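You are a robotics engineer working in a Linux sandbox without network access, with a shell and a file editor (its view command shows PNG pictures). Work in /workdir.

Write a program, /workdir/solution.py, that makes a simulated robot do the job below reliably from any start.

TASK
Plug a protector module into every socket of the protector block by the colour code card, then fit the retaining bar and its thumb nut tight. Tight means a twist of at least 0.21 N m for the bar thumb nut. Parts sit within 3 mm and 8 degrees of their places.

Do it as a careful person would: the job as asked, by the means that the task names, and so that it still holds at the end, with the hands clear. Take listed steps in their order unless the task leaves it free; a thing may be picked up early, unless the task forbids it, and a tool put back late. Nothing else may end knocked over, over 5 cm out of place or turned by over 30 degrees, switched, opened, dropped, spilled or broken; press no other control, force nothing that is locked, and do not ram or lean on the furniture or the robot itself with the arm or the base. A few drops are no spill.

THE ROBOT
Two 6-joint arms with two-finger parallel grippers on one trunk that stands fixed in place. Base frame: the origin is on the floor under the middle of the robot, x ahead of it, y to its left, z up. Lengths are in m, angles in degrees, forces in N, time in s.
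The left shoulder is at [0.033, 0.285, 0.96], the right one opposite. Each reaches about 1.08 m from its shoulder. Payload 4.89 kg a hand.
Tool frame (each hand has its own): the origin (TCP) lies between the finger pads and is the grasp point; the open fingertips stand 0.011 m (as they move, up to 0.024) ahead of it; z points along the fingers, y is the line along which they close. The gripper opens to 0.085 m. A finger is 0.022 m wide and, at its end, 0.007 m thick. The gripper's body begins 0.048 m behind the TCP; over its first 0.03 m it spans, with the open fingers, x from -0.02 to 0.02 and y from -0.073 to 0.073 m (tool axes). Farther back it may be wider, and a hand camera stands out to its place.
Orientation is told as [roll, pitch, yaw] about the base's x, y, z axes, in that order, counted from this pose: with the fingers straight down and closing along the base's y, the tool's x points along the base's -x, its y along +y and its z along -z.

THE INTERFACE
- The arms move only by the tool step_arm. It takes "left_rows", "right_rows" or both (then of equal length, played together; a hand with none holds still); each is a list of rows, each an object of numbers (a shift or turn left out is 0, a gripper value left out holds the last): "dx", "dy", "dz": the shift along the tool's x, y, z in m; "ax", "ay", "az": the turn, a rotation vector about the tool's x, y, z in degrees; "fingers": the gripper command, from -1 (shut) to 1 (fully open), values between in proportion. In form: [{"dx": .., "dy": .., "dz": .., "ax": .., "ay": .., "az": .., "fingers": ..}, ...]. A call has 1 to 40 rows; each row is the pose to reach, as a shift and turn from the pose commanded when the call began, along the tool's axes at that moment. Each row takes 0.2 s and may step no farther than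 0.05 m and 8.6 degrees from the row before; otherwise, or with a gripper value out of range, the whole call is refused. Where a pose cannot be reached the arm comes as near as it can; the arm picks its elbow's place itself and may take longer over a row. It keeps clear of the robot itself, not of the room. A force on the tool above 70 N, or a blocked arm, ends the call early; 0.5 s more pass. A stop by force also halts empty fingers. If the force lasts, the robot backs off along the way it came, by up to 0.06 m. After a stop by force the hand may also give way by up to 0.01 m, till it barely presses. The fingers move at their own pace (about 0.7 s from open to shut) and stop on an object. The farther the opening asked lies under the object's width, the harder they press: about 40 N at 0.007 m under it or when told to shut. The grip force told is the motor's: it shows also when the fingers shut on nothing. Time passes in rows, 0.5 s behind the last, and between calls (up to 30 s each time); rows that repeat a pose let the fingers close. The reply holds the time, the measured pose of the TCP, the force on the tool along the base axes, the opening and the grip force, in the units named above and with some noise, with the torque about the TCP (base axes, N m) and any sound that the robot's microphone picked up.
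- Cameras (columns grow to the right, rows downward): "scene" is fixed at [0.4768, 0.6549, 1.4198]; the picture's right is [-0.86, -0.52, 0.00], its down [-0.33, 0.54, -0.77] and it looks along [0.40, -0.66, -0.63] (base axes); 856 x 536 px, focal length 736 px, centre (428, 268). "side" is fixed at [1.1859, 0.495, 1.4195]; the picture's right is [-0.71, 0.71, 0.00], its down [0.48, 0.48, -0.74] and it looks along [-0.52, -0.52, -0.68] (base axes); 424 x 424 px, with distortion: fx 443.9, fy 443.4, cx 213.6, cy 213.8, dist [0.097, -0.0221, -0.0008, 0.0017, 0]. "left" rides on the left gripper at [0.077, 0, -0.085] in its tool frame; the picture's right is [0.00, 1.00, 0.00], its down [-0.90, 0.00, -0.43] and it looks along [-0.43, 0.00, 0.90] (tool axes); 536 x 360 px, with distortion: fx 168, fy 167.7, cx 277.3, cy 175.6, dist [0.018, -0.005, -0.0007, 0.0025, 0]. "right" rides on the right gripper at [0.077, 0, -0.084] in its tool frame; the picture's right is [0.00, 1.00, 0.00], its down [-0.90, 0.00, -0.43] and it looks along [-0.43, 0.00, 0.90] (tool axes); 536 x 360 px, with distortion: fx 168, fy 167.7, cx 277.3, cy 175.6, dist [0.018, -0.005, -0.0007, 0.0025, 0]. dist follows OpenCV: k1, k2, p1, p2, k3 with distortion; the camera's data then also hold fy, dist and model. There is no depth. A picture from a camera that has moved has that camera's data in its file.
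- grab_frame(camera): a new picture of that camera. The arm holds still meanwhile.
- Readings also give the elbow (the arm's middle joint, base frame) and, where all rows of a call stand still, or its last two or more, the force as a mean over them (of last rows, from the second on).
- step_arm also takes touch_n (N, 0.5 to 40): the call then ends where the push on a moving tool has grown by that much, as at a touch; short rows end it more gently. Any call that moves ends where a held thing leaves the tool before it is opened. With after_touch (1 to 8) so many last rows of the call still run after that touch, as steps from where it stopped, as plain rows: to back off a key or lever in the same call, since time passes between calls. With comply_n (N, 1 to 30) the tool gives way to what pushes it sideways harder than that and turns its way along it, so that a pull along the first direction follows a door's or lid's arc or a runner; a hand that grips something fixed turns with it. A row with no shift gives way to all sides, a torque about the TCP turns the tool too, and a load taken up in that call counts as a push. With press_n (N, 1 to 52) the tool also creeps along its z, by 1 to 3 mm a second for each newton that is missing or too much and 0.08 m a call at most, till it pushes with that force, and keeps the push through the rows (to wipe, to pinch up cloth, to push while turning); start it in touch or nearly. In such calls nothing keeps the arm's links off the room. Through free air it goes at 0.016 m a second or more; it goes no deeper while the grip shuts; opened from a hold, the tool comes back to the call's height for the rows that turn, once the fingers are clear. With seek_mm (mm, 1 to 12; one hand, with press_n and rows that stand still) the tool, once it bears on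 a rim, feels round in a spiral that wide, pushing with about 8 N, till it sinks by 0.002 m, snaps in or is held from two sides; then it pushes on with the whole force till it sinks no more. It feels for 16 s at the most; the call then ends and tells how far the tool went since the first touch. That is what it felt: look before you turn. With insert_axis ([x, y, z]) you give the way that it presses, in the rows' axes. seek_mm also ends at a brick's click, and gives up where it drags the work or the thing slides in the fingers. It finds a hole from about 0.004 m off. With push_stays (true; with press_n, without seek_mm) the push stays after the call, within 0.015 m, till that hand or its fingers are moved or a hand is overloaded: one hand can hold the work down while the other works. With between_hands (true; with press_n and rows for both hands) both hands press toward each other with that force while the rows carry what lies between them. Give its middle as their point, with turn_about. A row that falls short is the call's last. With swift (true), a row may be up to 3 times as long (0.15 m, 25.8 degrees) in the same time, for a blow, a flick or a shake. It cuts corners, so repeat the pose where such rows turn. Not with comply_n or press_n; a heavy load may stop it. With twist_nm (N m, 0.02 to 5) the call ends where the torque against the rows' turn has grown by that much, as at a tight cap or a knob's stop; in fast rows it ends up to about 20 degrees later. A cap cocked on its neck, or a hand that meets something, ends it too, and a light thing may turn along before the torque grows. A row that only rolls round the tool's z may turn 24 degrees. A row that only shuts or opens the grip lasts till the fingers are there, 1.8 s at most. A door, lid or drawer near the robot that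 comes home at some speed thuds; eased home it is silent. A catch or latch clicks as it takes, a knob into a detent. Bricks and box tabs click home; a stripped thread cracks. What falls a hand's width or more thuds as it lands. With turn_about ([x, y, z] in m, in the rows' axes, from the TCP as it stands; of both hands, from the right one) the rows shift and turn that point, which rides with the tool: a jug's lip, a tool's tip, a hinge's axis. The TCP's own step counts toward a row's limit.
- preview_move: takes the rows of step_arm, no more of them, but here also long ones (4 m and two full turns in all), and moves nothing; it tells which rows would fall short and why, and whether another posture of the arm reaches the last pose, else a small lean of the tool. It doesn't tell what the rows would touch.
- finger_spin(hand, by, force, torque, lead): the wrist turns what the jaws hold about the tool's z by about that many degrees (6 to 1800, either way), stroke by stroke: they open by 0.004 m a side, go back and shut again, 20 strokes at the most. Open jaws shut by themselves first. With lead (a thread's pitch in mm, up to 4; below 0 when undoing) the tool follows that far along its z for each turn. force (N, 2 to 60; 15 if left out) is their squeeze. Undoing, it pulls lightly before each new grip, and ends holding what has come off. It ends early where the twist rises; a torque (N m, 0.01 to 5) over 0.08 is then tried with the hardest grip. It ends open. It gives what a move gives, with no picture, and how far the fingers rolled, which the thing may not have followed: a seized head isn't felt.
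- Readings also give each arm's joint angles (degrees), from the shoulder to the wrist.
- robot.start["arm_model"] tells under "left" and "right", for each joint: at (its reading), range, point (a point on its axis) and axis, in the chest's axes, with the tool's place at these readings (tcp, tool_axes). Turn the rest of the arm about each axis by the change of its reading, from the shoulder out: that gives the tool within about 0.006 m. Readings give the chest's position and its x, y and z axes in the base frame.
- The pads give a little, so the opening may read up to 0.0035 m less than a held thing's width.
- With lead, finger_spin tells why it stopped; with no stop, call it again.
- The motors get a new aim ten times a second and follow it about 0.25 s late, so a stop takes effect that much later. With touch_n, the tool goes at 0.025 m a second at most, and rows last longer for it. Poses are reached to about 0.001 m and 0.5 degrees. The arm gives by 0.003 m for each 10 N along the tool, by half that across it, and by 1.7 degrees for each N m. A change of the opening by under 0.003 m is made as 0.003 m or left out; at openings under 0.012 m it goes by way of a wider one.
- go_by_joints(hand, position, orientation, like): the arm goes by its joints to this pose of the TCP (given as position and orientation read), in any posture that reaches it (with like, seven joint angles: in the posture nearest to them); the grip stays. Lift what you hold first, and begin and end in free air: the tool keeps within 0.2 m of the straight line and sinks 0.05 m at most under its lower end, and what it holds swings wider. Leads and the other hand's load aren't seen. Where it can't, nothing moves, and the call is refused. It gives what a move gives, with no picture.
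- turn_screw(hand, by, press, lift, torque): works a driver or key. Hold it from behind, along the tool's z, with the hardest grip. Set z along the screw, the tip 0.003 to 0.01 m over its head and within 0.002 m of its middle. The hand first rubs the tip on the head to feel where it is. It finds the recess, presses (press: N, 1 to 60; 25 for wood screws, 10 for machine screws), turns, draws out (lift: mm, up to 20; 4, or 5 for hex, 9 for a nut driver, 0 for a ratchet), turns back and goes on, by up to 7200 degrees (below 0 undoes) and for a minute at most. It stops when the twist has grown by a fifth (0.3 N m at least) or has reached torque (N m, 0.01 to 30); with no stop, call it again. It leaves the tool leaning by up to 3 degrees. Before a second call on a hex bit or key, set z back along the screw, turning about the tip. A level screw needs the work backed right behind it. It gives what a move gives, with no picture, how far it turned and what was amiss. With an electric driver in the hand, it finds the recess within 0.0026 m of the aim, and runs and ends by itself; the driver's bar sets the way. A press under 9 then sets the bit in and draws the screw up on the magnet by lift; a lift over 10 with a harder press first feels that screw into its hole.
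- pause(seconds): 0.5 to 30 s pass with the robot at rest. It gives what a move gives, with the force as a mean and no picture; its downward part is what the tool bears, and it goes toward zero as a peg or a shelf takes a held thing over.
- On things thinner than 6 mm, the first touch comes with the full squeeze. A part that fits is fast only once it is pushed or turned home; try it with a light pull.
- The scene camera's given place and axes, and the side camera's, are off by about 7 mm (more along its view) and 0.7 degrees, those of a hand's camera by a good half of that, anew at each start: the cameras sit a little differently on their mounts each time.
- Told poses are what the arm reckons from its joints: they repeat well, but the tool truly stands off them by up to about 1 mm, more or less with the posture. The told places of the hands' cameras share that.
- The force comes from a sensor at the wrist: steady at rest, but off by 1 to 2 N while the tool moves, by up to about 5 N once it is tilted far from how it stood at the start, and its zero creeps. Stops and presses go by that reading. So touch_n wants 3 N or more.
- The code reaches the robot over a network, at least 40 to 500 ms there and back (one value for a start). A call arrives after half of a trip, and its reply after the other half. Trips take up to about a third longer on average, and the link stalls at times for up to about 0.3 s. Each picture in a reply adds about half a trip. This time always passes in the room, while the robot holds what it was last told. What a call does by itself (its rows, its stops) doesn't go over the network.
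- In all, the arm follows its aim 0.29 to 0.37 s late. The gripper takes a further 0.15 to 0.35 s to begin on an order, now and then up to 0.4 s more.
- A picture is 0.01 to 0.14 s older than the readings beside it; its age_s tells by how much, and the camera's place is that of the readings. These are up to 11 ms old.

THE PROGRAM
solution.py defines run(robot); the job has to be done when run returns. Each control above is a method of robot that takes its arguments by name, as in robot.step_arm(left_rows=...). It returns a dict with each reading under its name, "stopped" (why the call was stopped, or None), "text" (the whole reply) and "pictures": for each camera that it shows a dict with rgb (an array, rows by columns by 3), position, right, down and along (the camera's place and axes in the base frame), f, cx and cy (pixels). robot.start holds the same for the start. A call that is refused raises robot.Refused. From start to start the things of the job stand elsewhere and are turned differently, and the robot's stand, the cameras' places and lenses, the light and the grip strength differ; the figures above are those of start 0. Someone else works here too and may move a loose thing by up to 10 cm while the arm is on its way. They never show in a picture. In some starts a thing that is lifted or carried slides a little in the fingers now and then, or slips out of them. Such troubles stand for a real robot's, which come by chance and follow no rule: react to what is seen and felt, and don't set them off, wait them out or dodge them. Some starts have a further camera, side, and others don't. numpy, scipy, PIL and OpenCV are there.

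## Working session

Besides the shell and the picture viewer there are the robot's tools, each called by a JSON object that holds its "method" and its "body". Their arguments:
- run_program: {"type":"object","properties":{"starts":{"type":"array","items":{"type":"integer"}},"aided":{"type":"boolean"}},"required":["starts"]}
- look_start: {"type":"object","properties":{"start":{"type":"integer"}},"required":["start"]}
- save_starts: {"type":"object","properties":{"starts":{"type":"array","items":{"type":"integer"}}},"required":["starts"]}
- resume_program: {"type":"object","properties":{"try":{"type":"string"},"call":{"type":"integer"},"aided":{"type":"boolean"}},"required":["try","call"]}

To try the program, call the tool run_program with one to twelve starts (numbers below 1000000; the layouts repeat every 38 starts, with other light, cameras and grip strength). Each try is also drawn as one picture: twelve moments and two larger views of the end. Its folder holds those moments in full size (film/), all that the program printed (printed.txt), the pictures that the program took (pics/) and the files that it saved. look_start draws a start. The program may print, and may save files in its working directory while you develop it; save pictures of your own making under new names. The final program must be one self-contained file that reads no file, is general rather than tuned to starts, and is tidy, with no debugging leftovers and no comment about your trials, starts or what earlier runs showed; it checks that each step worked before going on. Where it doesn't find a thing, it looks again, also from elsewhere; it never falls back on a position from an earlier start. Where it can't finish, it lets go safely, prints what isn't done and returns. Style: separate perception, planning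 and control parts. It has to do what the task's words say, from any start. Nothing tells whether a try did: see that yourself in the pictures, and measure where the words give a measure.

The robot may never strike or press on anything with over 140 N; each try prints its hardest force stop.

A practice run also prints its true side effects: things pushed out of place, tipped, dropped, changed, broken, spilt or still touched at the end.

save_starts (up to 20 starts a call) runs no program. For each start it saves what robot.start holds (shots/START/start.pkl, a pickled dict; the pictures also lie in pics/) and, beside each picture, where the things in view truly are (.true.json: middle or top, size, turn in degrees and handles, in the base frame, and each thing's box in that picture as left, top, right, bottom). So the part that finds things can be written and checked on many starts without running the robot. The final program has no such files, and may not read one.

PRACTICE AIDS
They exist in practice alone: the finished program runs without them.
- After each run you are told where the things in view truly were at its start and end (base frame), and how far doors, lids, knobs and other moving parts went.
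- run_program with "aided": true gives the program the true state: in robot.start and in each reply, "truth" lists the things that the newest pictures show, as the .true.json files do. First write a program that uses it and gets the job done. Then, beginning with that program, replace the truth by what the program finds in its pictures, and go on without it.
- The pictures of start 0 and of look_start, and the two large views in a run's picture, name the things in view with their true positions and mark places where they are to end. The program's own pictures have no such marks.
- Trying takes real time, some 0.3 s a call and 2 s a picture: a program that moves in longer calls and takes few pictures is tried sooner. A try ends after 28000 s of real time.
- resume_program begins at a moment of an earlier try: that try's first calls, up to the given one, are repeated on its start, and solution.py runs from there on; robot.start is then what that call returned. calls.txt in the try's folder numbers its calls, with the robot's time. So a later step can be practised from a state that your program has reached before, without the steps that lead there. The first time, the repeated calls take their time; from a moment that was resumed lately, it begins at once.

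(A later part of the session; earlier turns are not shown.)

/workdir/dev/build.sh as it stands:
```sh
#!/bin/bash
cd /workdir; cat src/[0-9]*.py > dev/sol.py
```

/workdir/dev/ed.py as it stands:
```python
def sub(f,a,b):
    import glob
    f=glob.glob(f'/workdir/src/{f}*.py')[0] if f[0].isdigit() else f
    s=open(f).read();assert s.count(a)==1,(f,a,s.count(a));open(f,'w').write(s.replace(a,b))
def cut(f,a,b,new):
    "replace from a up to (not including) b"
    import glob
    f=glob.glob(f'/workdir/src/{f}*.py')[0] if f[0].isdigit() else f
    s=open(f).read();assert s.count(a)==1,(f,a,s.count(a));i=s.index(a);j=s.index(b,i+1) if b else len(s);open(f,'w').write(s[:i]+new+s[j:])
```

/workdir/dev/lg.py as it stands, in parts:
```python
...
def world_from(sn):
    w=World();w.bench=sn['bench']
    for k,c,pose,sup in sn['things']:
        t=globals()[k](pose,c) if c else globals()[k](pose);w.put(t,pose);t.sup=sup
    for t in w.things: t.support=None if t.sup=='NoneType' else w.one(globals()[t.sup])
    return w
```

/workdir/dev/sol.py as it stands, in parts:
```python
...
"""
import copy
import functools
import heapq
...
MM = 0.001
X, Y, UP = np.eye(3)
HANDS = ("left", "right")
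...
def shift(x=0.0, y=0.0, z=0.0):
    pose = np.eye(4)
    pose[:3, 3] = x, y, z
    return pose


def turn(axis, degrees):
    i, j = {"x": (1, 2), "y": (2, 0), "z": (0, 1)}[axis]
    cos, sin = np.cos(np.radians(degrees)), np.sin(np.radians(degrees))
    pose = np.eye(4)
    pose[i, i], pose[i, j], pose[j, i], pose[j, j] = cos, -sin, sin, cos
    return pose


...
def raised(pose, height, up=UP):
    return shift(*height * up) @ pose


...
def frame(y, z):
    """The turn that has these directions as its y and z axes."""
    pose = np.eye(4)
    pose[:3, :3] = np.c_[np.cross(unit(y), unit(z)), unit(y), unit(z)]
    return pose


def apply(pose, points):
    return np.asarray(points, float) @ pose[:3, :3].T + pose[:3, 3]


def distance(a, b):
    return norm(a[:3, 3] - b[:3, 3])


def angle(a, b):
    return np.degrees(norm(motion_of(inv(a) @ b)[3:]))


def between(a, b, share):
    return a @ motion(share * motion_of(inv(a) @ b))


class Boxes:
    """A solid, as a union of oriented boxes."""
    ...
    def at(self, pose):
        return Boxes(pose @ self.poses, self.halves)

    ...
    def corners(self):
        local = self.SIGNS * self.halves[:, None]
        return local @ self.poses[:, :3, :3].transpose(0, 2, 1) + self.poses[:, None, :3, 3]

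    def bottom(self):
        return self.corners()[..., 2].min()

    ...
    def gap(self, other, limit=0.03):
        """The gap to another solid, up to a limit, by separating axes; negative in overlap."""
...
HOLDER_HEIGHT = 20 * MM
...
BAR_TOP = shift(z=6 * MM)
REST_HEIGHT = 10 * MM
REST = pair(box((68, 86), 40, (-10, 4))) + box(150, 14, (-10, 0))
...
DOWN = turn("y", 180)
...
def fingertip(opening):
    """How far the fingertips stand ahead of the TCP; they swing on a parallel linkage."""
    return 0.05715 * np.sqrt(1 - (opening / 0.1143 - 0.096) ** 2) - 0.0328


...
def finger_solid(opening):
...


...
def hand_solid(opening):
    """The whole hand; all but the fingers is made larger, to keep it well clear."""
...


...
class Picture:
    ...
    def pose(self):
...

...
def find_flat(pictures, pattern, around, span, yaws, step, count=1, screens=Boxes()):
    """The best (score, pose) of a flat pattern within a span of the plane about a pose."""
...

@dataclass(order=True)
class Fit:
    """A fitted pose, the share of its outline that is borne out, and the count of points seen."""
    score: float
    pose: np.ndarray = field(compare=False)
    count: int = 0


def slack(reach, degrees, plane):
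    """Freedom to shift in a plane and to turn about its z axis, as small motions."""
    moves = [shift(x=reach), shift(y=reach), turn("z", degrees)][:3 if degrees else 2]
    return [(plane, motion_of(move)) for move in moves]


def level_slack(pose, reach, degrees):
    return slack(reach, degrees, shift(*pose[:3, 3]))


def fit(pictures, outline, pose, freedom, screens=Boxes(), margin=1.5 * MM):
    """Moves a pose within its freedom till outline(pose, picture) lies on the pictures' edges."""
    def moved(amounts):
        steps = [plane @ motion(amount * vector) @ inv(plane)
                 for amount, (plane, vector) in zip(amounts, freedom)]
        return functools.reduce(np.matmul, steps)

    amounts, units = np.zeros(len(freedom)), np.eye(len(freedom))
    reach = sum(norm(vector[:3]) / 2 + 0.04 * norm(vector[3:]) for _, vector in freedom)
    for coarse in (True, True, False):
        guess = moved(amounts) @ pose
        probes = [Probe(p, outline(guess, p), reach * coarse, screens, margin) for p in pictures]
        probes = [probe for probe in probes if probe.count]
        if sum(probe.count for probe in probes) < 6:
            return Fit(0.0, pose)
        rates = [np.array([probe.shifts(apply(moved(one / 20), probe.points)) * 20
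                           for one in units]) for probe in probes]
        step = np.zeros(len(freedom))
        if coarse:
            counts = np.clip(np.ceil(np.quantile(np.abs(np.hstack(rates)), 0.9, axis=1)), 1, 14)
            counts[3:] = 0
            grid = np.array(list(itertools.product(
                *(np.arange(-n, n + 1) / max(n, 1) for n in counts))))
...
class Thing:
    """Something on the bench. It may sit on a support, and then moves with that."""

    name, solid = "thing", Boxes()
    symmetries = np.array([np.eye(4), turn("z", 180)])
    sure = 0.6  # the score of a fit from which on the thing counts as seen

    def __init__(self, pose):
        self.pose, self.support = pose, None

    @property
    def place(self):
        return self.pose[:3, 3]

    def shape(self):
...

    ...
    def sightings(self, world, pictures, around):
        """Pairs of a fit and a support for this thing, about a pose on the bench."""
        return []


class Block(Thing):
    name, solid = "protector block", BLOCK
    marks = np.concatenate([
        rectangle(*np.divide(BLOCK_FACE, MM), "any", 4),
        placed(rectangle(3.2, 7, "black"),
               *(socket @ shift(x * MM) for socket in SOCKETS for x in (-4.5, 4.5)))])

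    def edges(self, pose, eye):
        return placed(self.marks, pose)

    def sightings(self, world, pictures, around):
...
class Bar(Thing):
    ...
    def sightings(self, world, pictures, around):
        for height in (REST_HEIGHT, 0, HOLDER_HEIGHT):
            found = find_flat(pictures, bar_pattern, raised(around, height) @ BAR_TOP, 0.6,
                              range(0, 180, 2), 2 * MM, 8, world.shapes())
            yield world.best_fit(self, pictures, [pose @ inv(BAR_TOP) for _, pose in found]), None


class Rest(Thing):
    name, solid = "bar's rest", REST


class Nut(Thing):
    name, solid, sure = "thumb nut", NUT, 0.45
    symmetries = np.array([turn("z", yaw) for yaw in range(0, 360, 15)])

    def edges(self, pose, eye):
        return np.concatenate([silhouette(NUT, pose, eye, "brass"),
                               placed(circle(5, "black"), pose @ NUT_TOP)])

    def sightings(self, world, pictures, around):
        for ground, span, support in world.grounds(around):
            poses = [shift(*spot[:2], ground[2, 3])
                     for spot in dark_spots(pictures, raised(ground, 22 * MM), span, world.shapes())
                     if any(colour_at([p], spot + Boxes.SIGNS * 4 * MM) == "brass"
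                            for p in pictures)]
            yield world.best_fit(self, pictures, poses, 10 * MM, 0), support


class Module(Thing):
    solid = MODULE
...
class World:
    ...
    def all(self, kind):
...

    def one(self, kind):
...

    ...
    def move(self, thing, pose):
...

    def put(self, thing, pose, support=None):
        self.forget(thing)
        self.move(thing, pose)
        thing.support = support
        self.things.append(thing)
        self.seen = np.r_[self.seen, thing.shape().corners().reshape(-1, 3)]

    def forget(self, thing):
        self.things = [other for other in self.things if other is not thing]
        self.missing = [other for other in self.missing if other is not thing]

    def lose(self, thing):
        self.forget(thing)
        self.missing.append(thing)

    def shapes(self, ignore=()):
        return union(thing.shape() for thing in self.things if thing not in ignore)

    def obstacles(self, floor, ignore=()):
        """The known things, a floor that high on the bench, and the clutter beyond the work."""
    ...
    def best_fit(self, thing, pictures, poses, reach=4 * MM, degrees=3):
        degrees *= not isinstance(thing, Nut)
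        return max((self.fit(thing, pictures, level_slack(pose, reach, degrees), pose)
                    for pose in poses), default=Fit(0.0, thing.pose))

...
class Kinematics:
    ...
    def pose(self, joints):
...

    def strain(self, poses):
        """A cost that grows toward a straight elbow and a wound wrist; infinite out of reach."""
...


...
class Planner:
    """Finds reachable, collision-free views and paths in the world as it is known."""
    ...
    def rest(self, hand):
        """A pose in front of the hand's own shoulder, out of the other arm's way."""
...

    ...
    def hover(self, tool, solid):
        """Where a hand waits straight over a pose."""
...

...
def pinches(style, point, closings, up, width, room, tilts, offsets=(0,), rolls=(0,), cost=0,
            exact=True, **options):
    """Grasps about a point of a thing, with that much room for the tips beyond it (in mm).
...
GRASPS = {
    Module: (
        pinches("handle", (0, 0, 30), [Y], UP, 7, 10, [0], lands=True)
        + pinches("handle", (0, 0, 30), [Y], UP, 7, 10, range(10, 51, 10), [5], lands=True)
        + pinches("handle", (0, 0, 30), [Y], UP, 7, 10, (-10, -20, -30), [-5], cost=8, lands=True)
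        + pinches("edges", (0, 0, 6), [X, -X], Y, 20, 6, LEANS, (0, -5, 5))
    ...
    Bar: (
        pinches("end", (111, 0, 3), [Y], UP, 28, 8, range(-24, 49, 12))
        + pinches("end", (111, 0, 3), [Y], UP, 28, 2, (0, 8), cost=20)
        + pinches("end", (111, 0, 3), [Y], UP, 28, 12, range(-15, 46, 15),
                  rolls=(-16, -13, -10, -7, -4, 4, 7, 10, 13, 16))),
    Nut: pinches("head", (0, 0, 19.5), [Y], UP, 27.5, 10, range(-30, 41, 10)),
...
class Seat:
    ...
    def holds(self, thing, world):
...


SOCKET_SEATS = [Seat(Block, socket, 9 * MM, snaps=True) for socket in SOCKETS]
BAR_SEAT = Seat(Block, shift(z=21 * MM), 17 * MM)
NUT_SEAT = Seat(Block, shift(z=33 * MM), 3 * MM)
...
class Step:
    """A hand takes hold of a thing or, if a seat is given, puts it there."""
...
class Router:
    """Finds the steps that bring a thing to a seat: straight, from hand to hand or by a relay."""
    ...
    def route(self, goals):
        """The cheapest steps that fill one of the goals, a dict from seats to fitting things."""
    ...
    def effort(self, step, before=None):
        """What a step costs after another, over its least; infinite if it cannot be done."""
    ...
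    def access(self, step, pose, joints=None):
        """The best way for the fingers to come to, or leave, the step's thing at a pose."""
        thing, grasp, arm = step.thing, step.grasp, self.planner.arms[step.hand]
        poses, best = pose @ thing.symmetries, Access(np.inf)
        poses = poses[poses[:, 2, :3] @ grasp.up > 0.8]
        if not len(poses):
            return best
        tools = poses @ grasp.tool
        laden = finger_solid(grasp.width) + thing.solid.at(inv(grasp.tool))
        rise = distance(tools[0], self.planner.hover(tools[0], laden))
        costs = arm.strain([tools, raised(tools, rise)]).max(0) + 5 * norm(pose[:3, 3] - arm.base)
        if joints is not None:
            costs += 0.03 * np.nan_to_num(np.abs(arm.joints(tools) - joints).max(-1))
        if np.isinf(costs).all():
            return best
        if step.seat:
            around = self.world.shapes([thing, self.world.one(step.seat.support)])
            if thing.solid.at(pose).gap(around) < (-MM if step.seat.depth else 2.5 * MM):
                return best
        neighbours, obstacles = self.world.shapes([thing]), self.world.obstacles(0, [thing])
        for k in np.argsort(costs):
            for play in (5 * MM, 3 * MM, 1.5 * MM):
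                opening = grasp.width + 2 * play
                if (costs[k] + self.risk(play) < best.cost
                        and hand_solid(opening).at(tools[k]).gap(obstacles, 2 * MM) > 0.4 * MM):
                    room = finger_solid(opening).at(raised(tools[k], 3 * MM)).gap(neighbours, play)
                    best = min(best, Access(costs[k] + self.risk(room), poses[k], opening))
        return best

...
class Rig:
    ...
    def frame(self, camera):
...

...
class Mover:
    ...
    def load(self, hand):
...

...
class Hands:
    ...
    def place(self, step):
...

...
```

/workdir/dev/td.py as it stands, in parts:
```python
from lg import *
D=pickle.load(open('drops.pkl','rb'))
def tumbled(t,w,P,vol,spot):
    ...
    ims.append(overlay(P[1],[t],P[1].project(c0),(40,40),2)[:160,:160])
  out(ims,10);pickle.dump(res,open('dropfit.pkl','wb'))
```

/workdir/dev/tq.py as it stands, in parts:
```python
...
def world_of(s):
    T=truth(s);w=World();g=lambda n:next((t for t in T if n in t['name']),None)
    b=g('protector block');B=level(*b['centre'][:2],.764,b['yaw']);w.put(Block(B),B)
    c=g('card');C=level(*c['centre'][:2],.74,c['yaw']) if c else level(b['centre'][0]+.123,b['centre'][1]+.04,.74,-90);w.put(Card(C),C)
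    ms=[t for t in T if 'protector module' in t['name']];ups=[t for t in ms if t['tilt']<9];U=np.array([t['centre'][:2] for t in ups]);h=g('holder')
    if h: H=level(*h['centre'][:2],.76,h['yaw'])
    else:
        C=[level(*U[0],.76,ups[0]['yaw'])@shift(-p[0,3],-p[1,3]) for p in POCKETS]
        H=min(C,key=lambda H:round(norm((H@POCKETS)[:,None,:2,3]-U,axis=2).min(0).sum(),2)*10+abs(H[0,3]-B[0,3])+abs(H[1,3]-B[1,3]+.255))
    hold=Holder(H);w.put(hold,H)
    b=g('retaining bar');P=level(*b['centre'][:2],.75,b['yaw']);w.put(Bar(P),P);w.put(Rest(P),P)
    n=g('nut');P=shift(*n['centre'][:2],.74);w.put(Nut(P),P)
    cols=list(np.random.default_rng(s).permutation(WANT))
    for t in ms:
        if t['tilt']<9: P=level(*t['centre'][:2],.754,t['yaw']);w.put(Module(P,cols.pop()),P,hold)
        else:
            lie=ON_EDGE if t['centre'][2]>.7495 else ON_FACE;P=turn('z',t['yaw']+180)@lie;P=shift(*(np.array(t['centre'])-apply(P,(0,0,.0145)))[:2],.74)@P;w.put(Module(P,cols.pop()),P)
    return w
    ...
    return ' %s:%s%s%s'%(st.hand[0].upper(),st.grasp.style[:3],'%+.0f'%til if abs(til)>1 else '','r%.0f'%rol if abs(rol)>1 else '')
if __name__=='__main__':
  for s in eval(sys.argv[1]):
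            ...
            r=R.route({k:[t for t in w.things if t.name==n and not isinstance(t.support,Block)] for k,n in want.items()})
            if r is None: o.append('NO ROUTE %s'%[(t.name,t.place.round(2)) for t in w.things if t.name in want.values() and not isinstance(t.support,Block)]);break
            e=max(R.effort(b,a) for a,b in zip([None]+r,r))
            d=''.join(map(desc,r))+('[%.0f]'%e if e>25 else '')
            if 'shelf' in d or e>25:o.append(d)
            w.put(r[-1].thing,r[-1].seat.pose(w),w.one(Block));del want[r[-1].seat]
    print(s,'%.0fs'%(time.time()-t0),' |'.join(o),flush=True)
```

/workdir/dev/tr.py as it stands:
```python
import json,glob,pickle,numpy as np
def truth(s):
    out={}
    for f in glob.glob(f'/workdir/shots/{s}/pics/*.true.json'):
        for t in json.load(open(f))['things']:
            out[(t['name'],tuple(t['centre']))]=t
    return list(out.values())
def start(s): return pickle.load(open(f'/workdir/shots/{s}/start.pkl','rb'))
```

View /workdir/v/s.png

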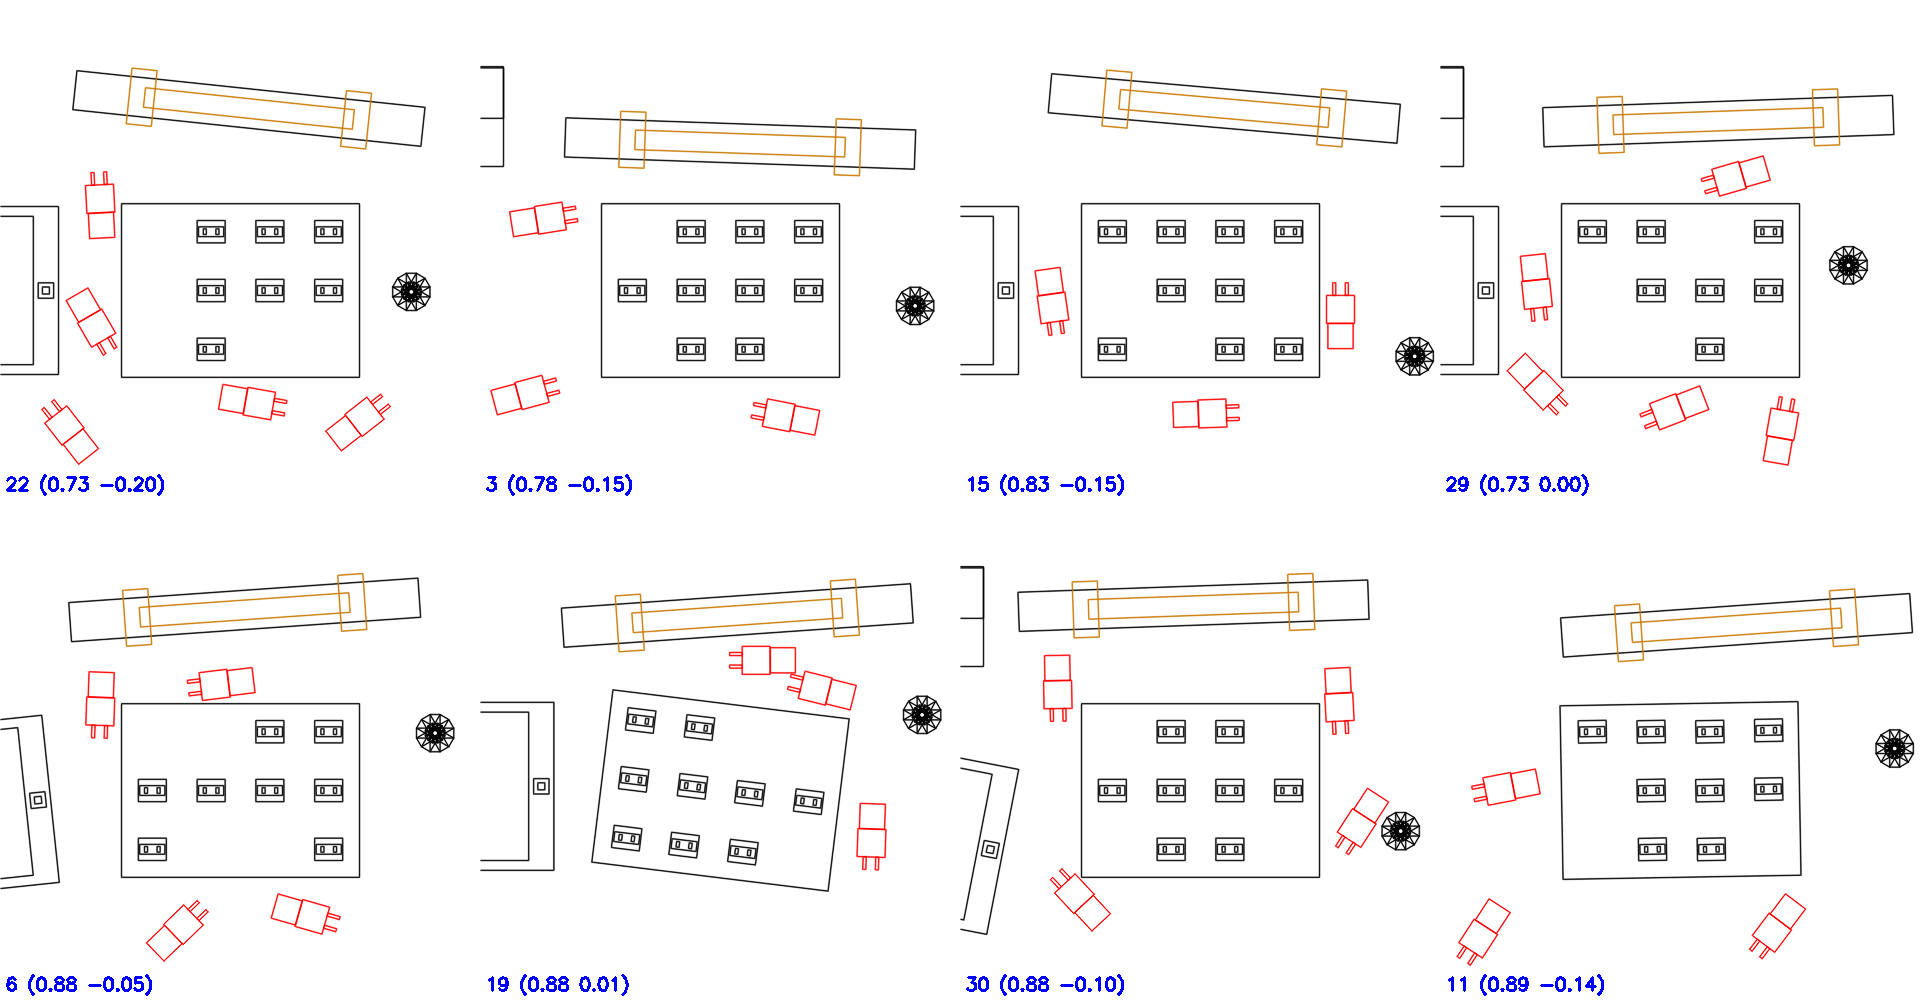

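```bash
cd /workdir && for f in runs/0{09,10,11,12}*/out.txt; do n=$(grep -c "slipped" $f); [ $n -gt 0 ] && { echo $f; grep -B1 "slipped" $f | cut -c1-130; }; done; grep -h "sunk retaining\|held retaining" runs/*/out.txt | cut -c1-150
```

```text
runs/010_start19/out.txt
   #87 rm>place>arrive>travel>glide>follow>play stopped in row 10 (left hand): the held thing left the tool; the commanded pose is
Trying again: the black module slipped out of the left hand.
runs/010_start20/out.txt
   #73 >perform>pick>withdraw>glide>follow>play stopped in row 5 (left hand): the held thing left the tool; the commanded pose is 
Trying again: the black module slipped out of the left hand.
runs/011_start19/out.txt
   #221 do>deliver>perform>place>press>feel>play stopped in row 9 (right hand): the held thing left the tool; the commanded pose i
Trying again: the green module slipped out of the right hand.
--
   #263 >perform>pick>withdraw>glide>follow>play stopped in row 1 (right hand): the held thing left the tool; the commanded pose i
Trying again: the retaining bar slipped out of the right hand.
runs/011_start21/out.txt
   #292 >perform>pick>withdraw>glide>follow>play stopped in row 1 (right hand): the held thing left the tool; the commanded pose i
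Trying again: the retaining bar slipped out of the right hand.
--
   #308 >perform>pick>withdraw>glide>follow>play stopped in row 4 (left hand): the held thing left the tool; the commanded pose is
Trying again: the retaining bar slipped out of the left hand.
--
   #324 >perform>pick>withdraw>glide>follow>play stopped in row 3 (right hand): the held thing left the tool; the commanded pose i
Trying again: the retaining bar slipped out of the right hand.
--
   #345 >perform>pick>withdraw>glide>follow>play stopped in row 3 (right hand): the held thing left the tool; the commanded pose i
Trying again: the retaining bar slipped out of the right hand.
runs/011_start36/out.txt
Trying again: the red module met something on its way down.
Trying again: the red module slipped out of the right hand.
--
   #161 rm>place>arrive>travel>glide>follow>play stopped in row 4 (left hand): the held thing left the tool; the commanded pose is
Trying again: the black module slipped out of the left hand.
runs/011_start6/out.txt
   #295 >perform>pick>withdraw>glide>follow>play stopped in row 3 (right hand): the held thing left the tool; the commanded pose i
Trying again: the retaining bar slipped out of the right hand.
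runs/012_start0/out.txt
   #277 arrive>travel>glide>check_hold>grip>play None {'heard': 'thud, thud, thud'}
the thumb nut slipped out of the right hand
runs/012_start19/out.txt
   #261 ver>search>view>travel>glide>follow>play stopped in row 4 (right hand): the held thing left the tool; the commanded pose i
Trying again: the retaining bar slipped out of the right hand.
runs/012_start23/out.txt
   #95 rm>place>arrive>travel>glide>follow>play stopped in row 9 (left hand): the held thing left the tool; the commanded pose is 
Trying again: the black module slipped out of the left hand.
runs/012_start26/out.txt
   #48 >perform>pick>withdraw>glide>follow>play stopped in row 6 (left hand): the held thing left the tool; the commanded pose is 
Trying again: the black module slipped out of the left hand.
--
   #323 ver>search>view>travel>glide>follow>play stopped in row 8 (right hand): the held thing left the tool; the commanded pose i
Trying again: the retaining bar slipped out of the right hand.
   #129 t264 held retaining bar 0.57/75 moved [-0.1 -0.  -0.1 -0.  -0.3 -0. ] err(1.1 -0.5 0.3 -0.1° tilt 0)
   #131 t268 sunk retaining bar 0.4  err(1.5 -0.6 0.7 -0.6° tilt 1)
   #142 t296 held retaining bar 0.61/75 moved [-0.  -0.  -1.8 -0.  -0.9 -0. ] err(-1.0 1.2 -1.2 0.3° tilt 0)
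   #144 t301 sunk retaining bar 0.6  err(-0.9 1.3 -9.6 -0.1° tilt 5)
   #306 t657 held retaining bar 0.69/75 moved [ 0.4  0.   1.4 -0.   0.6  0. ] err(1.5 -0.1 1.6 -0.6° tilt 1)
   #308 t663 sunk retaining bar 0.2  err(1.3 0.7 0.1 -0.1° tilt 0)
   #239 t537 held retaining bar 0.79/79 moved [ 0.7 -0.   0.9 -0.   0.9  0. ] err(-0.6 -0.5 0.5 0.1° tilt 0)
   #242 t544 sunk retaining bar 4.0  err(0.5 0.3 -5.1 0.1° tilt 3)
   #244 t562 sunk retaining bar -0.3  err(-0.2 -0.4 -5.6 -0.4° tilt 4)
   #308 t802 held retaining bar 0.68/68 moved [ 1.1 -0.1  0.3 -0.   0.5  0.2] err(-0.4 -0.5 1.4 0.1° tilt 0)
   #310 t809 sunk retaining bar 0.5  err(0.4 0.6 1.3 -0.4° tilt 0)
   #322 t837 held retaining bar 0.89/89 moved [ 0.5 -0.   1.4  0.   0.3 -0. ] err(0.0 0.0 0.3 0.2° tilt 0)
   #325 t846 sunk retaining bar -0.9  err(0.5 -0.0 -0.7 -0.2° tilt 0)
   #242 t570 held retaining bar 0.77/77 moved [ 0.7  0.  -1.6  0.  -0.3 -0. ] err(-0.3 -0.2 0.7 0.1° tilt 1)
   #245 t578 sunk retaining bar 0.2  err(0.4 0.4 1.9 -0.4° tilt 0)
   #279 t607 held retaining bar 0.78/73 moved [ 0.  -0.3 -1.7 -0.1 -0.8  0.2] err(0.5 -0.3 -1.1 0.6° tilt 0)
   #281 t612 sunk retaining bar -0.1  err(-0.1 -0.7 -0.9 0.0° tilt 0)
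   #341 t742 held retaining bar 0.78/69 moved [ 0.2 -0.3 -0.3 -0.1  0.1  0.1] err(-0.1 -0.3 0.3 0.2° tilt 0)
   #343 t748 sunk retaining bar -0.1  err(0.8 0.2 -0.6 0.2° tilt 0)
   #326 t705 sunk retaining bar 0.3  err(1.0 -1.2 0.5 -0.2° tilt 0)
   #337 t727 held retaining bar 0.78/75 moved [-0.1 -0.  -0.1 -0.  -0.   0. ] err(0.3 -0.3 0.5 0.0° tilt 0)
   #339 t732 sunk retaining bar 0.4  err(-0.5 -0.7 0.6 -0.6° tilt 0)
   #310 t731 sunk retaining bar 0.5  err(-4.1 0.8 -0.6 1.7° tilt 3)
   #322 t756 held retaining bar 0.83/75 moved [ 0.5  0.2 -1.4  0.1 -0.5 -0.1] err(0.2 0.1 -1.5 0.3° tilt 0)
   #324 t762 sunk retaining bar -0.2  err(-0.3 0.3 -1.3 -0.2° tilt 0)
```

```bash
cd /workdir/dev && python3 - <<'EOF'
from ed import *
sub('44',"poses[:, 2, :3] @ grasp.up > 0.8]","poses[:, 2, :3] @ grasp.up > 0.55]")
EOF
./build.sh; cat > te.py <<'EOF'
from tq import *
D=pickle.load(open('drops.pkl','rb'));F=pickle.load(open('dropfit.pkl','rb'))
def case(i):
    x=D[i];name,pose=F[i];e=[e for e in x['pics'] if e['kind']=='pic'][-1];w=world_from(e['world']);s=int(x['run'].split('start')[-1])
    t=Nut(pose) if 'nut' in name else Module(pose,name.split()[0]);w.put(t,pose)
    return s,w,t
if __name__=='__main__':
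  for i in F:
    s,w,t=case(i);R=Router(Planner(start(s),w,{}));t0=time.time()
    seats=[NUT_SEAT] if isinstance(t,Nut) else [k for k in SOCKET_SEATS if not any(k.holds(m,w) for m in w.all(Module))]
    r=R.route({k:[t] for k in seats});o=r and ''.join(map(desc,r))
    if not r:
        for m in w.all(Module):
            if m is not t and not isinstance(m.support,Block): w.forget(m)
        r=R.route({k:[t] for k in seats});o='LATER '+str(r and ''.join(map(desc,r)))
    q=apply(inv(w.one(Block).pose),t.place);h=apply(inv(w.one(Holder).pose),t.place)
    print(i,s,t.name,'up',t.pose[2,:3].round(2),'z%.0f'%((t.shape().bottom()-w.bench)*1e3),'blk',(q*1e3).round()[:2],'hol',(h*1e3).round()[:2],o,'%.0fs'%(time.time()-t0),flush=True)
EOF
python3 te.py
```

```text
0 0 green module up [0.45 0.01 0.89] z23 blk [ 16. -21.] hol [-239.  -21.]  L:han+10>S 0s
1 0 blue module up [0.01 1.   0.03] z19 blk [256.   8.] hol [-0.  9.]  R:edg+10 L:han>S 0s
2 0 black module up [-0.01  1.    0.01] z23 blk [ -3. -40.] hol [-259.  -39.]  L:edg+10 R:han>S 0s
3 0 green module up [-1.   -0.01  0.  ] z-0 blk [  5. -85.] hol [-251.  -85.]  R:fac L:han>S 0s
4 0 black module up [-1.    0.02 -0.01] z23 blk [33.  3.] hol [-223.    3.] LATER None 0s
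6 3 red module up [-1.   -0.02  0.02] z23 blk [34. -9.] hol [-305.  -28.]  R:fac+10r-14>shelf R:fac L:han>S 1s
7 3 black module up [-0.01  1.   -0.01] z19 blk [428.  53.] hol [ 94. -44.]  R:edg-10 L:han>S 0s
8 3 green module up [-1.   -0.01  0.01] z22 blk [94. -0.] hol [-245.  -31.] LATER None 0s
9 3 blue module up [0.04 0.8  0.6 ] z42 blk [50.  6.] hol [-287.  -16.]  L:edg-10>shelf R:edg L:han>S 1s
10 3 blue module up [0.04 1.   0.02] z-1 blk [68. 79.] hol [-254.   51.]  L:sho>shelf R:edg L:han>S 1s
12 4 black module up [ 0.    1.   -0.04] z19 blk [245. -39.] hol [ -9. -38.]  R:edg-10 L:han>S 0s
13 4 red module up [-0.01  0.01  1.  ] z24 blk [-37. -20.] hol [-292.  -20.]  L:han>S 0s
14 4 red module up [-0.01  1.    0.04] z24 blk [-35.  -1.] hol [-290.   -1.]  L:tab>shelf R:edg L:han>S 1s
15 4 blue module up [-1.   -0.03 -0.02] z40 blk [-26.   8.] hol [-281.    8.]  L:fac-10 R:han+10>S 0s
16 4 thumb nut up [-0.04  0.01 -1.  ] z-2 blk [  1. -96.] hol [-254.  -97.] LATER None 0s
18 7 black module up [ 0.01  1.   -0.02] z24 blk [ 31. -38.] hol [-200.  -45.]  L:edg-10>shelf R:edg L:han>S 1s
19 7 blue module up [-1.   -0.02 -0.01] z20 blk [223.   4.] hol [-7. -9.]  R:end-20>shelf R:fac L:han>S 1s
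20 7 green module up [ 0.02 -0.01  1.  ] z24 blk [ 63. -45.] hol [-169.  -53.]  L:han>S 0s
21 7 green module up [-0.73  0.3  -0.61] z2 blk [113. -43.] hol [-118.  -53.]  R:fac+10 L:han+10>S 0s
23 9 black module up [-0.01 -0.01  1.  ] z24 blk [ 83. -38.] hol [-184.  -34.]  L:han>S 0s
24 9 blue module up [-1.   -0.03  0.  ] z19 blk [250.  -5.] hol [-18.   0.]  R:fac L:han>S 0s
25 9 red module up [-0.02  0.01  1.  ] z24 blk [ 41. -36.] hol [-226.  -32.]  L:han+40>S 0s
26 9 green module up [-0.02  0.    1.  ] z-0 blk [ 13. -65.] hol [-253.  -62.]  L:han>S 0s
28 12 black module up [ 0.01  1.   -0.02] z61 blk [70.  4.] hol [-192.  -14.]  R:edg-10 L:han>S 0s
29 12 red module up [-0.01  0.    1.  ] z19 blk [308. -30.] hol [ 45. -40.]  R:han+30>S 0s
30 12 red module up [ 0.   -0.09  1.  ] z45 blk [58. -8.] hol [-205.  -24.]  L:han>S 0s
31 12 blue module up [-0.02 -0.    1.  ] z24 blk [-11. -46.] hol [-273.  -64.]  L:han>S 0s
32 12 black module up [-0.24  0.34  0.91] z18 blk [54. -6.] hol [-209.  -23.] LATER None 0s
33 12 thumb nut up [0.54 0.84 0.04] z23 blk [-49.  -7.] hol [-311.  -27.] LATER None 0s
35 14 black module up [-0.25  0.87  0.43] z41 blk [108. -13.] hol [-148.  -14.]  R:tab+10>shelf R:edg L:han>S 1s
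36 14 red module up [0.02 0.   1.  ] z-0 blk [363.   6.] hol [108.   6.]  R:han+10>S 0s
37 14 green module up [ 0.03 -0.    1.  ] z-0 blk [283.  71.] hol [27. 72.]  R:han+10>S 0s
38 14 blue module up [-0.84  0.1   0.53] z23 blk [22. 24.] hol [-234.   25.]  L:fac-19r-14>shelf R:fac L:han>S 0s
39 14 thumb nut up [0.04 0.04 1.  ] z23 blk [-21. -27.] hol [-277.  -26.]  L:hea>S 0s
41 23 black module up [-1.   -0.01 -0.  ] z24 blk [-72. -36.] hol [-314.  -56.]  L:fac+10 R:han+10>S 0s
42 23 black module up [ 0.02  0.88 -0.48] z23 blk [104.   4.] hol [-140.   -7.]  L:sho+20>shelf R:edg L:han>S 1s
43 23 black module up [-0.09  0.85  0.52] z23 blk [-53. -19.] hol [-297.  -39.]  L:sho>shelf R:edg L:han>S 2s
44 23 black module up [-1.   -0.02  0.  ] z23 blk [57. -0.] hol [-187.  -15.]  R:tab>shelf R:fac L:han>S 1s
45 23 thumb nut up [0.47 0.88 0.05] z24 blk [12. 31.] hol [-234.   15.] LATER None 0s
```

```bash
cd /workdir/dev && for p in '008*' '009*' '010*' '011*' '012*'; do python3 sl.py "$p" 2>/dev/null | grep -v slide | grep -B1 MOVED | grep -v '^--' | cut -c1-175 | grep -v "retaining bar\|drop" ; done; cat ../runs/012_start19/printed.txt | cut -c1-300 | head; ls ../runs/012_start19; du -sh ../runs; df -h /workdir | tail -1
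```

```text
s/010_start9
s/011_start1
   MOVED #313 t672 bar thumb nut [0.839, -0.348, 0.752] -124.0 [0.758, -0.326, 0.752] -129.0 do>deliver>perform>pick>close_in>feel>play
s/011_start6
/011_start21
   MOVED #346 t818 bar rest [1.011, -0.032, 0.745] -91.0 [0.991, -0.033, 0.745] -93.0 do>deliver>search>view>travel>glide>follow>play
/011_start30
/011_start36
   MOVED #184 t552 grey lead plug [1.082, 0.35, 0.747] -90.0 [1.082, 0.4, 0.747] -90.0 do>deliver>search>view>travel>glide>follow>play
s/012_start0
s/012_start3
s/012_start4
s/012_start7
s/012_start9
/012_start12
/012_start14
/012_start19
   MOVED #259 t569 module holder [0.88, 0.011, 0.75] -97.0 [0.85, 0.006, 0.75] -82.0 do>deliver>perform>place>arrive>travel>glide>follow>play
   MOVED #284 t620 bar rest [1.005, -0.001, 0.745] -86.0 [1.002, -0.013, 0.745] -84.0 do>deliver>perform>pick>arrive>travel>glide>follow>play
/012_start23
/012_start26
   MOVED #321 t705 module holder [0.883, 0.0, 0.75] -90.0 [0.846, -0.011, 0.75] -74.0 do>deliver>perform>place>arrive>travel>glide>follow>play
calls.txt
film
film.png
log.pkl
out.txt
pics
printed.txt
solution.py
1.5G	../runs
/dev/vda        252G  3.2G   78G   4% /
```

```bash
cd /workdir/dev && python3 - <<'EOF'
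from ed import *
# ---- things
sub('25','''    name, solid = "thing", Boxes()
''','''    name, solid, colour = "thing", Boxes(), None
''')
sub('25','''        self.pose, self.support = pose, None

''','''        self.pose, self.support = pose, None
        self.fast = False  # whether it has snapped into its seat
        self.tumbled = False  # whether it was lost, and so may lie in any attitude

''')
sub('25','''        """Pairs of a fit and a support for this thing, about a pose on the bench."""
        return []
''','''        """Pairs of a fit and a support for this thing, about a pose on the bench."""
        return []

    def shoves(self, length):
        """Ways to push the thing that far: the point pushed, the direction and the pose after."""
        middle = self.shape().corners().mean((0, 1))
        for bearing in range(0, 360, 30):
            way = turn("z", bearing)[:3, 0]
            yield middle, way, raised(self.pose, length, way)

    def astray(self):
        """Whether the thing is farther from where it was found than it may be left."""
        return False
''')
cut('25','''        for height in (REST_HEIGHT, 0, HOLDER_HEIGHT):''','class Nut(Thing)','''        for height in (REST_HEIGHT, 0, HOLDER_HEIGHT):
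            found = find_flat(pictures, bar_pattern, raised(around, height) @ BAR_TOP, 0.6,
                              range(0, 180, 2), 2 * MM, 8, world.shapes(world.group(self)))
            yield world.best_fit(self, pictures, [pose @ inv(BAR_TOP) for _, pose in found]), None

    def shoves(self, length):
        """Pushed at one end, the bar swings about the far saddle of its rest."""
        for flip, side in itertools.product(self.symmetries, (1, -1)):
            saddle, lever = self.pose @ flip @ shift(-77 * MM), 185 * MM
            swing = saddle @ turn("z", side * np.degrees(length / lever)) @ inv(saddle)
            yield apply(saddle, lever * X), side * saddle[:3, 1], swing @ self.pose


class Rest(Thing):
    name, solid = "bar's rest", REST

    def __init__(self, pose):
        super().__init__(pose)
        self.home = pose

    def edges(self, pose, eye):
        return np.zeros((0, 4, 3))

    def astray(self):
        return distance(self.pose, self.home) > 35 * MM or angle(self.pose, self.home) > 20


''')
sub('25','''        self.forget(thing)
        self.missing.append(thing)
''','''        self.forget(thing)
        self.missing.append(thing)
        thing.tumbled = True

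    def lift(self, hold):
        self.hold, hold.thing.fast = hold, False
        self.forget(hold.thing)
        for member in self.group(hold.thing):
            member.support = None

    def bears(self, point):
        """Whether the bench is known to reach under a point."""
        outline = cv2.convexHull(self.seen[:, :2].astype(np.float32))
        return cv2.pointPolygonTest(outline, tuple(map(float, point[:2])), True) > 0.01
''')
sub('25','''        degrees *= not isinstance(thing, Nut)
''','')
# ---- grasps
sub('44','''        + pinches("end", (111, 0, 3), [Y], UP, 28, 2, (0, 8), cost=20)
        + pinches("end", (111, 0, 3), [Y], UP, 28, 12, range(-15, 46, 15),
                  rolls=(-16, -13, -10, -7, -4, 4, 7, 10, 13, 16))),''','''        + pinches("end", (111, 0, 3), [Y], UP, 28, 2, (0, 8), cost=20)),''')
sub('44','pinches("end", (111, 0, 3), [Y], UP, 28, 8, range(-24, 49, 12))','pinches("end", (111, 0, 3), [Y], UP, 28, 11, range(-24, 49, 12))')
open('/workdir/src/46_shove.py','w').write('''@dataclass
class Shove:
    thing: Thing
    hand: str
    start: np.ndarray  # the tool's poses
    end: np.ndarray
    pose: np.ndarray  # where the thing is expected afterward


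class Shover:
    """Plans a short push, with shut fingers, for a thing that is hemmed in or lies too far off."""

    def __init__(self, router):
        self.router, self.planner, self.world = router, router.planner, router.world

    def plan(self, things):
        """The push after which one of the things is easiest to take; None if there is none."""
        best, least = None, np.inf
        for thing, length in itertools.product(things, np.arange(20, 71, 10) * MM):
            for point, way, pose in list(thing.shoves(length)):
                if self.free(thing, pose) and (stroke := self.stroke(thing, point, way, length)):
                    cost = 400 * length + self.ease(thing, pose, least - 400 * length)
                    if cost < least:
                        best, least = Shove(thing, *stroke, pose), cost
        return best

    @contextlib.contextmanager
    def supposing(self, thing, pose):
        actual = thing.pose
        self.world.move(thing, pose)
        yield
        self.world.move(thing, actual)

    def free(self, thing, pose):
        """Whether a thing can slide to a pose, and may be left there."""
        group = self.world.group(thing)
        for share, room in ((0.5, -MM), (1, 4 * MM)):
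            with self.supposing(thing, between(thing.pose, pose, share)):
                if not self.world.bears(thing.place) or any(
                        member.astray() or member.shape().gap(self.world.shapes(group)) < room
                        for member in group):
                    return False
        return True

    def ease(self, thing, pose, limit):
        """The cost of the best grasp on a thing at a pose; infinite unless under the limit."""
        least = np.inf
        with self.supposing(thing, pose):
            for hand, grasp in itertools.product(HANDS, GRASPS[type(thing)]):
                if grasp.cost < min(least, limit):
                    least = min(least, grasp.cost + self.router.effort(Step(thing, hand, grasp)))
        return least if least < limit else np.inf

    def stroke(self, thing, point, way, length):
        """The hand, and its first and last pose, that best push a thing at a point; or None."""
        body, others = thing.shape(), self.world.obstacles(0, self.world.group(thing))
        shut, options = hand_solid(0), []
        for lean, yaw in itertools.product((0, -12, -24, -32), (0, 90, 180, 270)):
            tool = (shift(*point) @ frame(np.cross(UP, way), UP) @ turn("y", lean)
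                    @ turn("z", yaw) @ DOWN @ shift(z=-fingertip(0)))
            tool = raised(tool, body.bottom() + 3 * MM - finger_solid(0).at(tool).bottom())
            while (gap := shut.at(tool).gap(body)) < 5 * MM:
                tool = raised(tool, gap - 6 * MM, way)
            poses = [raised(tool, share * (length + gap), way) for share in np.linspace(0, 1, 5)]
            if all(shut.at(pose).gap(others, 3 * MM) > MM for pose in poses):
                reached = [*poses, self.planner.hover(tool, shut)]
                options += [(self.planner.arms[hand].strain(reached).max() - lean / 2,
                             hand, poses[0], poses[-1]) for hand in HANDS]
        cost, *stroke = min(options, key=lambda option: option[0], default=[np.inf])
        return stroke if np.isfinite(cost) else None


''')
sub('10','import copy\n','import contextlib\nimport copy\n')
sub('tq.py',"w.put(Rest(P),P)","w.put(Rest(P),P,w.one(Bar))")
cut('tq.py',"            if r is None: o.append","            e=max",'''            if r is None:
                T=[t for t in w.things if t.name in want.values() and not isinstance(t.support,Block)];t1=time.time();sh=Shover(R).plan(T)
                if sh is None: o.append('NO ROUTE %s'%[(t.name,t.place.round(2)) for t in T]);break
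                o.append('SHOVE %s %s %s lean%.0f x%s %.0fs'%(sh.thing.name,sh.hand,((sh.end-sh.start)[:2,3]*1e3).round(),np.degrees(np.arccos(-sh.start[2,2])),sh.start[:2,0].round(),time.time()-t1));w.move(sh.thing,sh.pose)
                if len(o)>12: break
                continue
''')
sub('tq.py',"if 'shelf' in d or e>25:o.append(d)","if e>35 or isinstance(r[0].thing,Bar):o.append(d)\n            w.lift(r[0]);w.hold=None")
EOF
./build.sh; cat > t.py <<'EOF'
from tq import *
for s in [6,11,17,19,21,24,26,27,30,31,32,33,34,35,36,37]:
    w=world_of(s);R=Router(Planner(start(s),w,{}))
    for m,k in zip(w.all(Module),SOCKET_SEATS): w.put(m,k.pose(w),w.one(Block))
    bar=w.one(Bar);o=[]
    for _ in range(3):
        r=R.route({BAR_SEAT:[bar]})
        if r: o.append(''.join(map(desc,r))+str([round(R.effort(b,a)) for a,b in zip([None]+r,r)]));break
        t1=time.time();sh=Shover(R).plan([bar])
        if not sh: o.append('NONE');break
        o.append('SHOVE %s %s lean%.0f x%s %.0fs'%(sh.hand,((sh.end-sh.start)[:2,3]*1e3).round(),np.degrees(np.arccos(-sh.start[2,2])),sh.start[:2,0].round(),time.time()-t1));w.move(sh.thing,sh.pose)
    print(s,*o)
EOF
python3 t.py
```

```text
6 NONE
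11 NONE
17 SHOVE right [35. -1.] lean32 x[-0. -1.] 0s  R:end+36>S[19, 5]
19 NONE
21 NONE
24 NONE
26 NONE
27 NONE
30 NONE
31 NONE
32 SHOVE left [45.  5.] lean24 x[-1. -0.] 0s  R:end+36>S[6, 6]
33 NONE
34 NONE
35 SHOVE left [45.  2.] lean32 x[-1. -0.] 0s  R:end+24>shelf L:end>S[17, 4, 5, 4]
36 NONE
37 NONE
```

```bash
cd /workdir/dev && cat > t2.py <<'EOF'
from tq import *
for s in [6,19,27,36]:
    w=world_of(s);R=Router(Planner(start(s),w,{}));S=Shover(R)
    for m,k in zip(w.all(Module),SOCKET_SEATS): w.put(m,k.pose(w),w.one(Block))
    bar=w.one(Bar);print(s)
    for L in (.03,.05,.06,.07,.08):
        for p,way,pose in list(bar.shoves(L)):
            if (p[1]<bar.place[1])!=(way[0]<0): continue
            st=S.stroke(bar,p,way,L)
            print('  ',L,p[:2],way[:2],S.free(bar,pose),st and st[0],'%.0f'%S.ease(bar,pose,np.inf))
EOF
python3 t2.py
```

```text
6
   0.03 [ 1.02  -0.161] [-0.998 -0.07 ] True None inf
   0.03 [1.004 0.055] [0.998 0.07 ] True left inf
   0.05 [ 1.02  -0.161] [-0.998 -0.07 ] True None 23
   0.05 [1.004 0.055] [0.998 0.07 ] False None inf
   0.06 [ 1.02  -0.161] [-0.998 -0.07 ] False None 20
   0.06 [1.004 0.055] [0.998 0.07 ] False None 62
   0.07 [ 1.02  -0.161] [-0.998 -0.07 ] False None 57
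   0.07 [1.004 0.055] [0.998 0.07 ] False None 45
   0.08 [ 1.02  -0.161] [-0.998 -0.07 ] False None inf
   0.08 [1.004 0.055] [0.998 0.07 ] False None 40
19
   0.03 [ 1.013 -0.109] [-0.998 -0.07 ] True None inf
   0.03 [0.997 0.107] [0.998 0.07 ] True left inf
   0.05 [ 1.013 -0.109] [-0.998 -0.07 ] True None inf
   0.05 [0.997 0.107] [0.998 0.07 ] False left inf
   0.06 [ 1.013 -0.109] [-0.998 -0.07 ] False None 34
   0.06 [0.997 0.107] [0.998 0.07 ] False left inf
   0.07 [ 1.013 -0.109] [-0.998 -0.07 ] False None 23
   0.07 [0.997 0.107] [0.998 0.07 ] False left inf
   0.08 [ 1.013 -0.109] [-0.998 -0.07 ] False None 59
   0.08 [0.997 0.107] [0.998 0.07 ] False None 41
27
   0.03 [ 1.019 -0.28 ] [-1. -0.] True None 39
   0.03 [ 1.019 -0.064] [ 1. -0.] False right inf
   0.05 [ 1.019 -0.28 ] [-1.  0.] False None 21
   0.05 [ 1.019 -0.064] [ 1. -0.] False None 46
   0.06 [ 1.019 -0.28 ] [-1.  0.] False None 63
   0.06 [ 1.019 -0.064] [ 1. -0.] False None 39
   0.07 [ 1.019 -0.28 ] [-1.  0.] False None inf
   0.07 [ 1.019 -0.064] [ 1. -0.] False None 31
   0.08 [ 1.019 -0.28 ] [-1.  0.] False None inf
   0.08 [ 1.019 -0.064] [ 1. -0.] False None 24
36
   0.03 [ 1.008 -0.325] [-0.999  0.052] True None 20
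   0.03 [ 1.02  -0.109] [ 0.999 -0.052] False right inf
   0.05 [ 1.008 -0.325] [-0.999  0.052] False None inf
   0.05 [ 1.02  -0.109] [ 0.999 -0.052] False None 27
   0.06 [ 1.008 -0.325] [-0.999  0.052] False None inf
   0.06 [ 1.02  -0.109] [ 0.999 -0.052] False None 22
   0.07 [ 1.008 -0.325] [-0.999  0.052] False None inf
   0.07 [ 1.02  -0.109] [ 0.999 -0.052] False None 20
   0.08 [ 1.008 -0.325] [-0.999  0.052] False None inf
   0.08 [ 1.02  -0.109] [ 0.999 -0.052] False None 20
```

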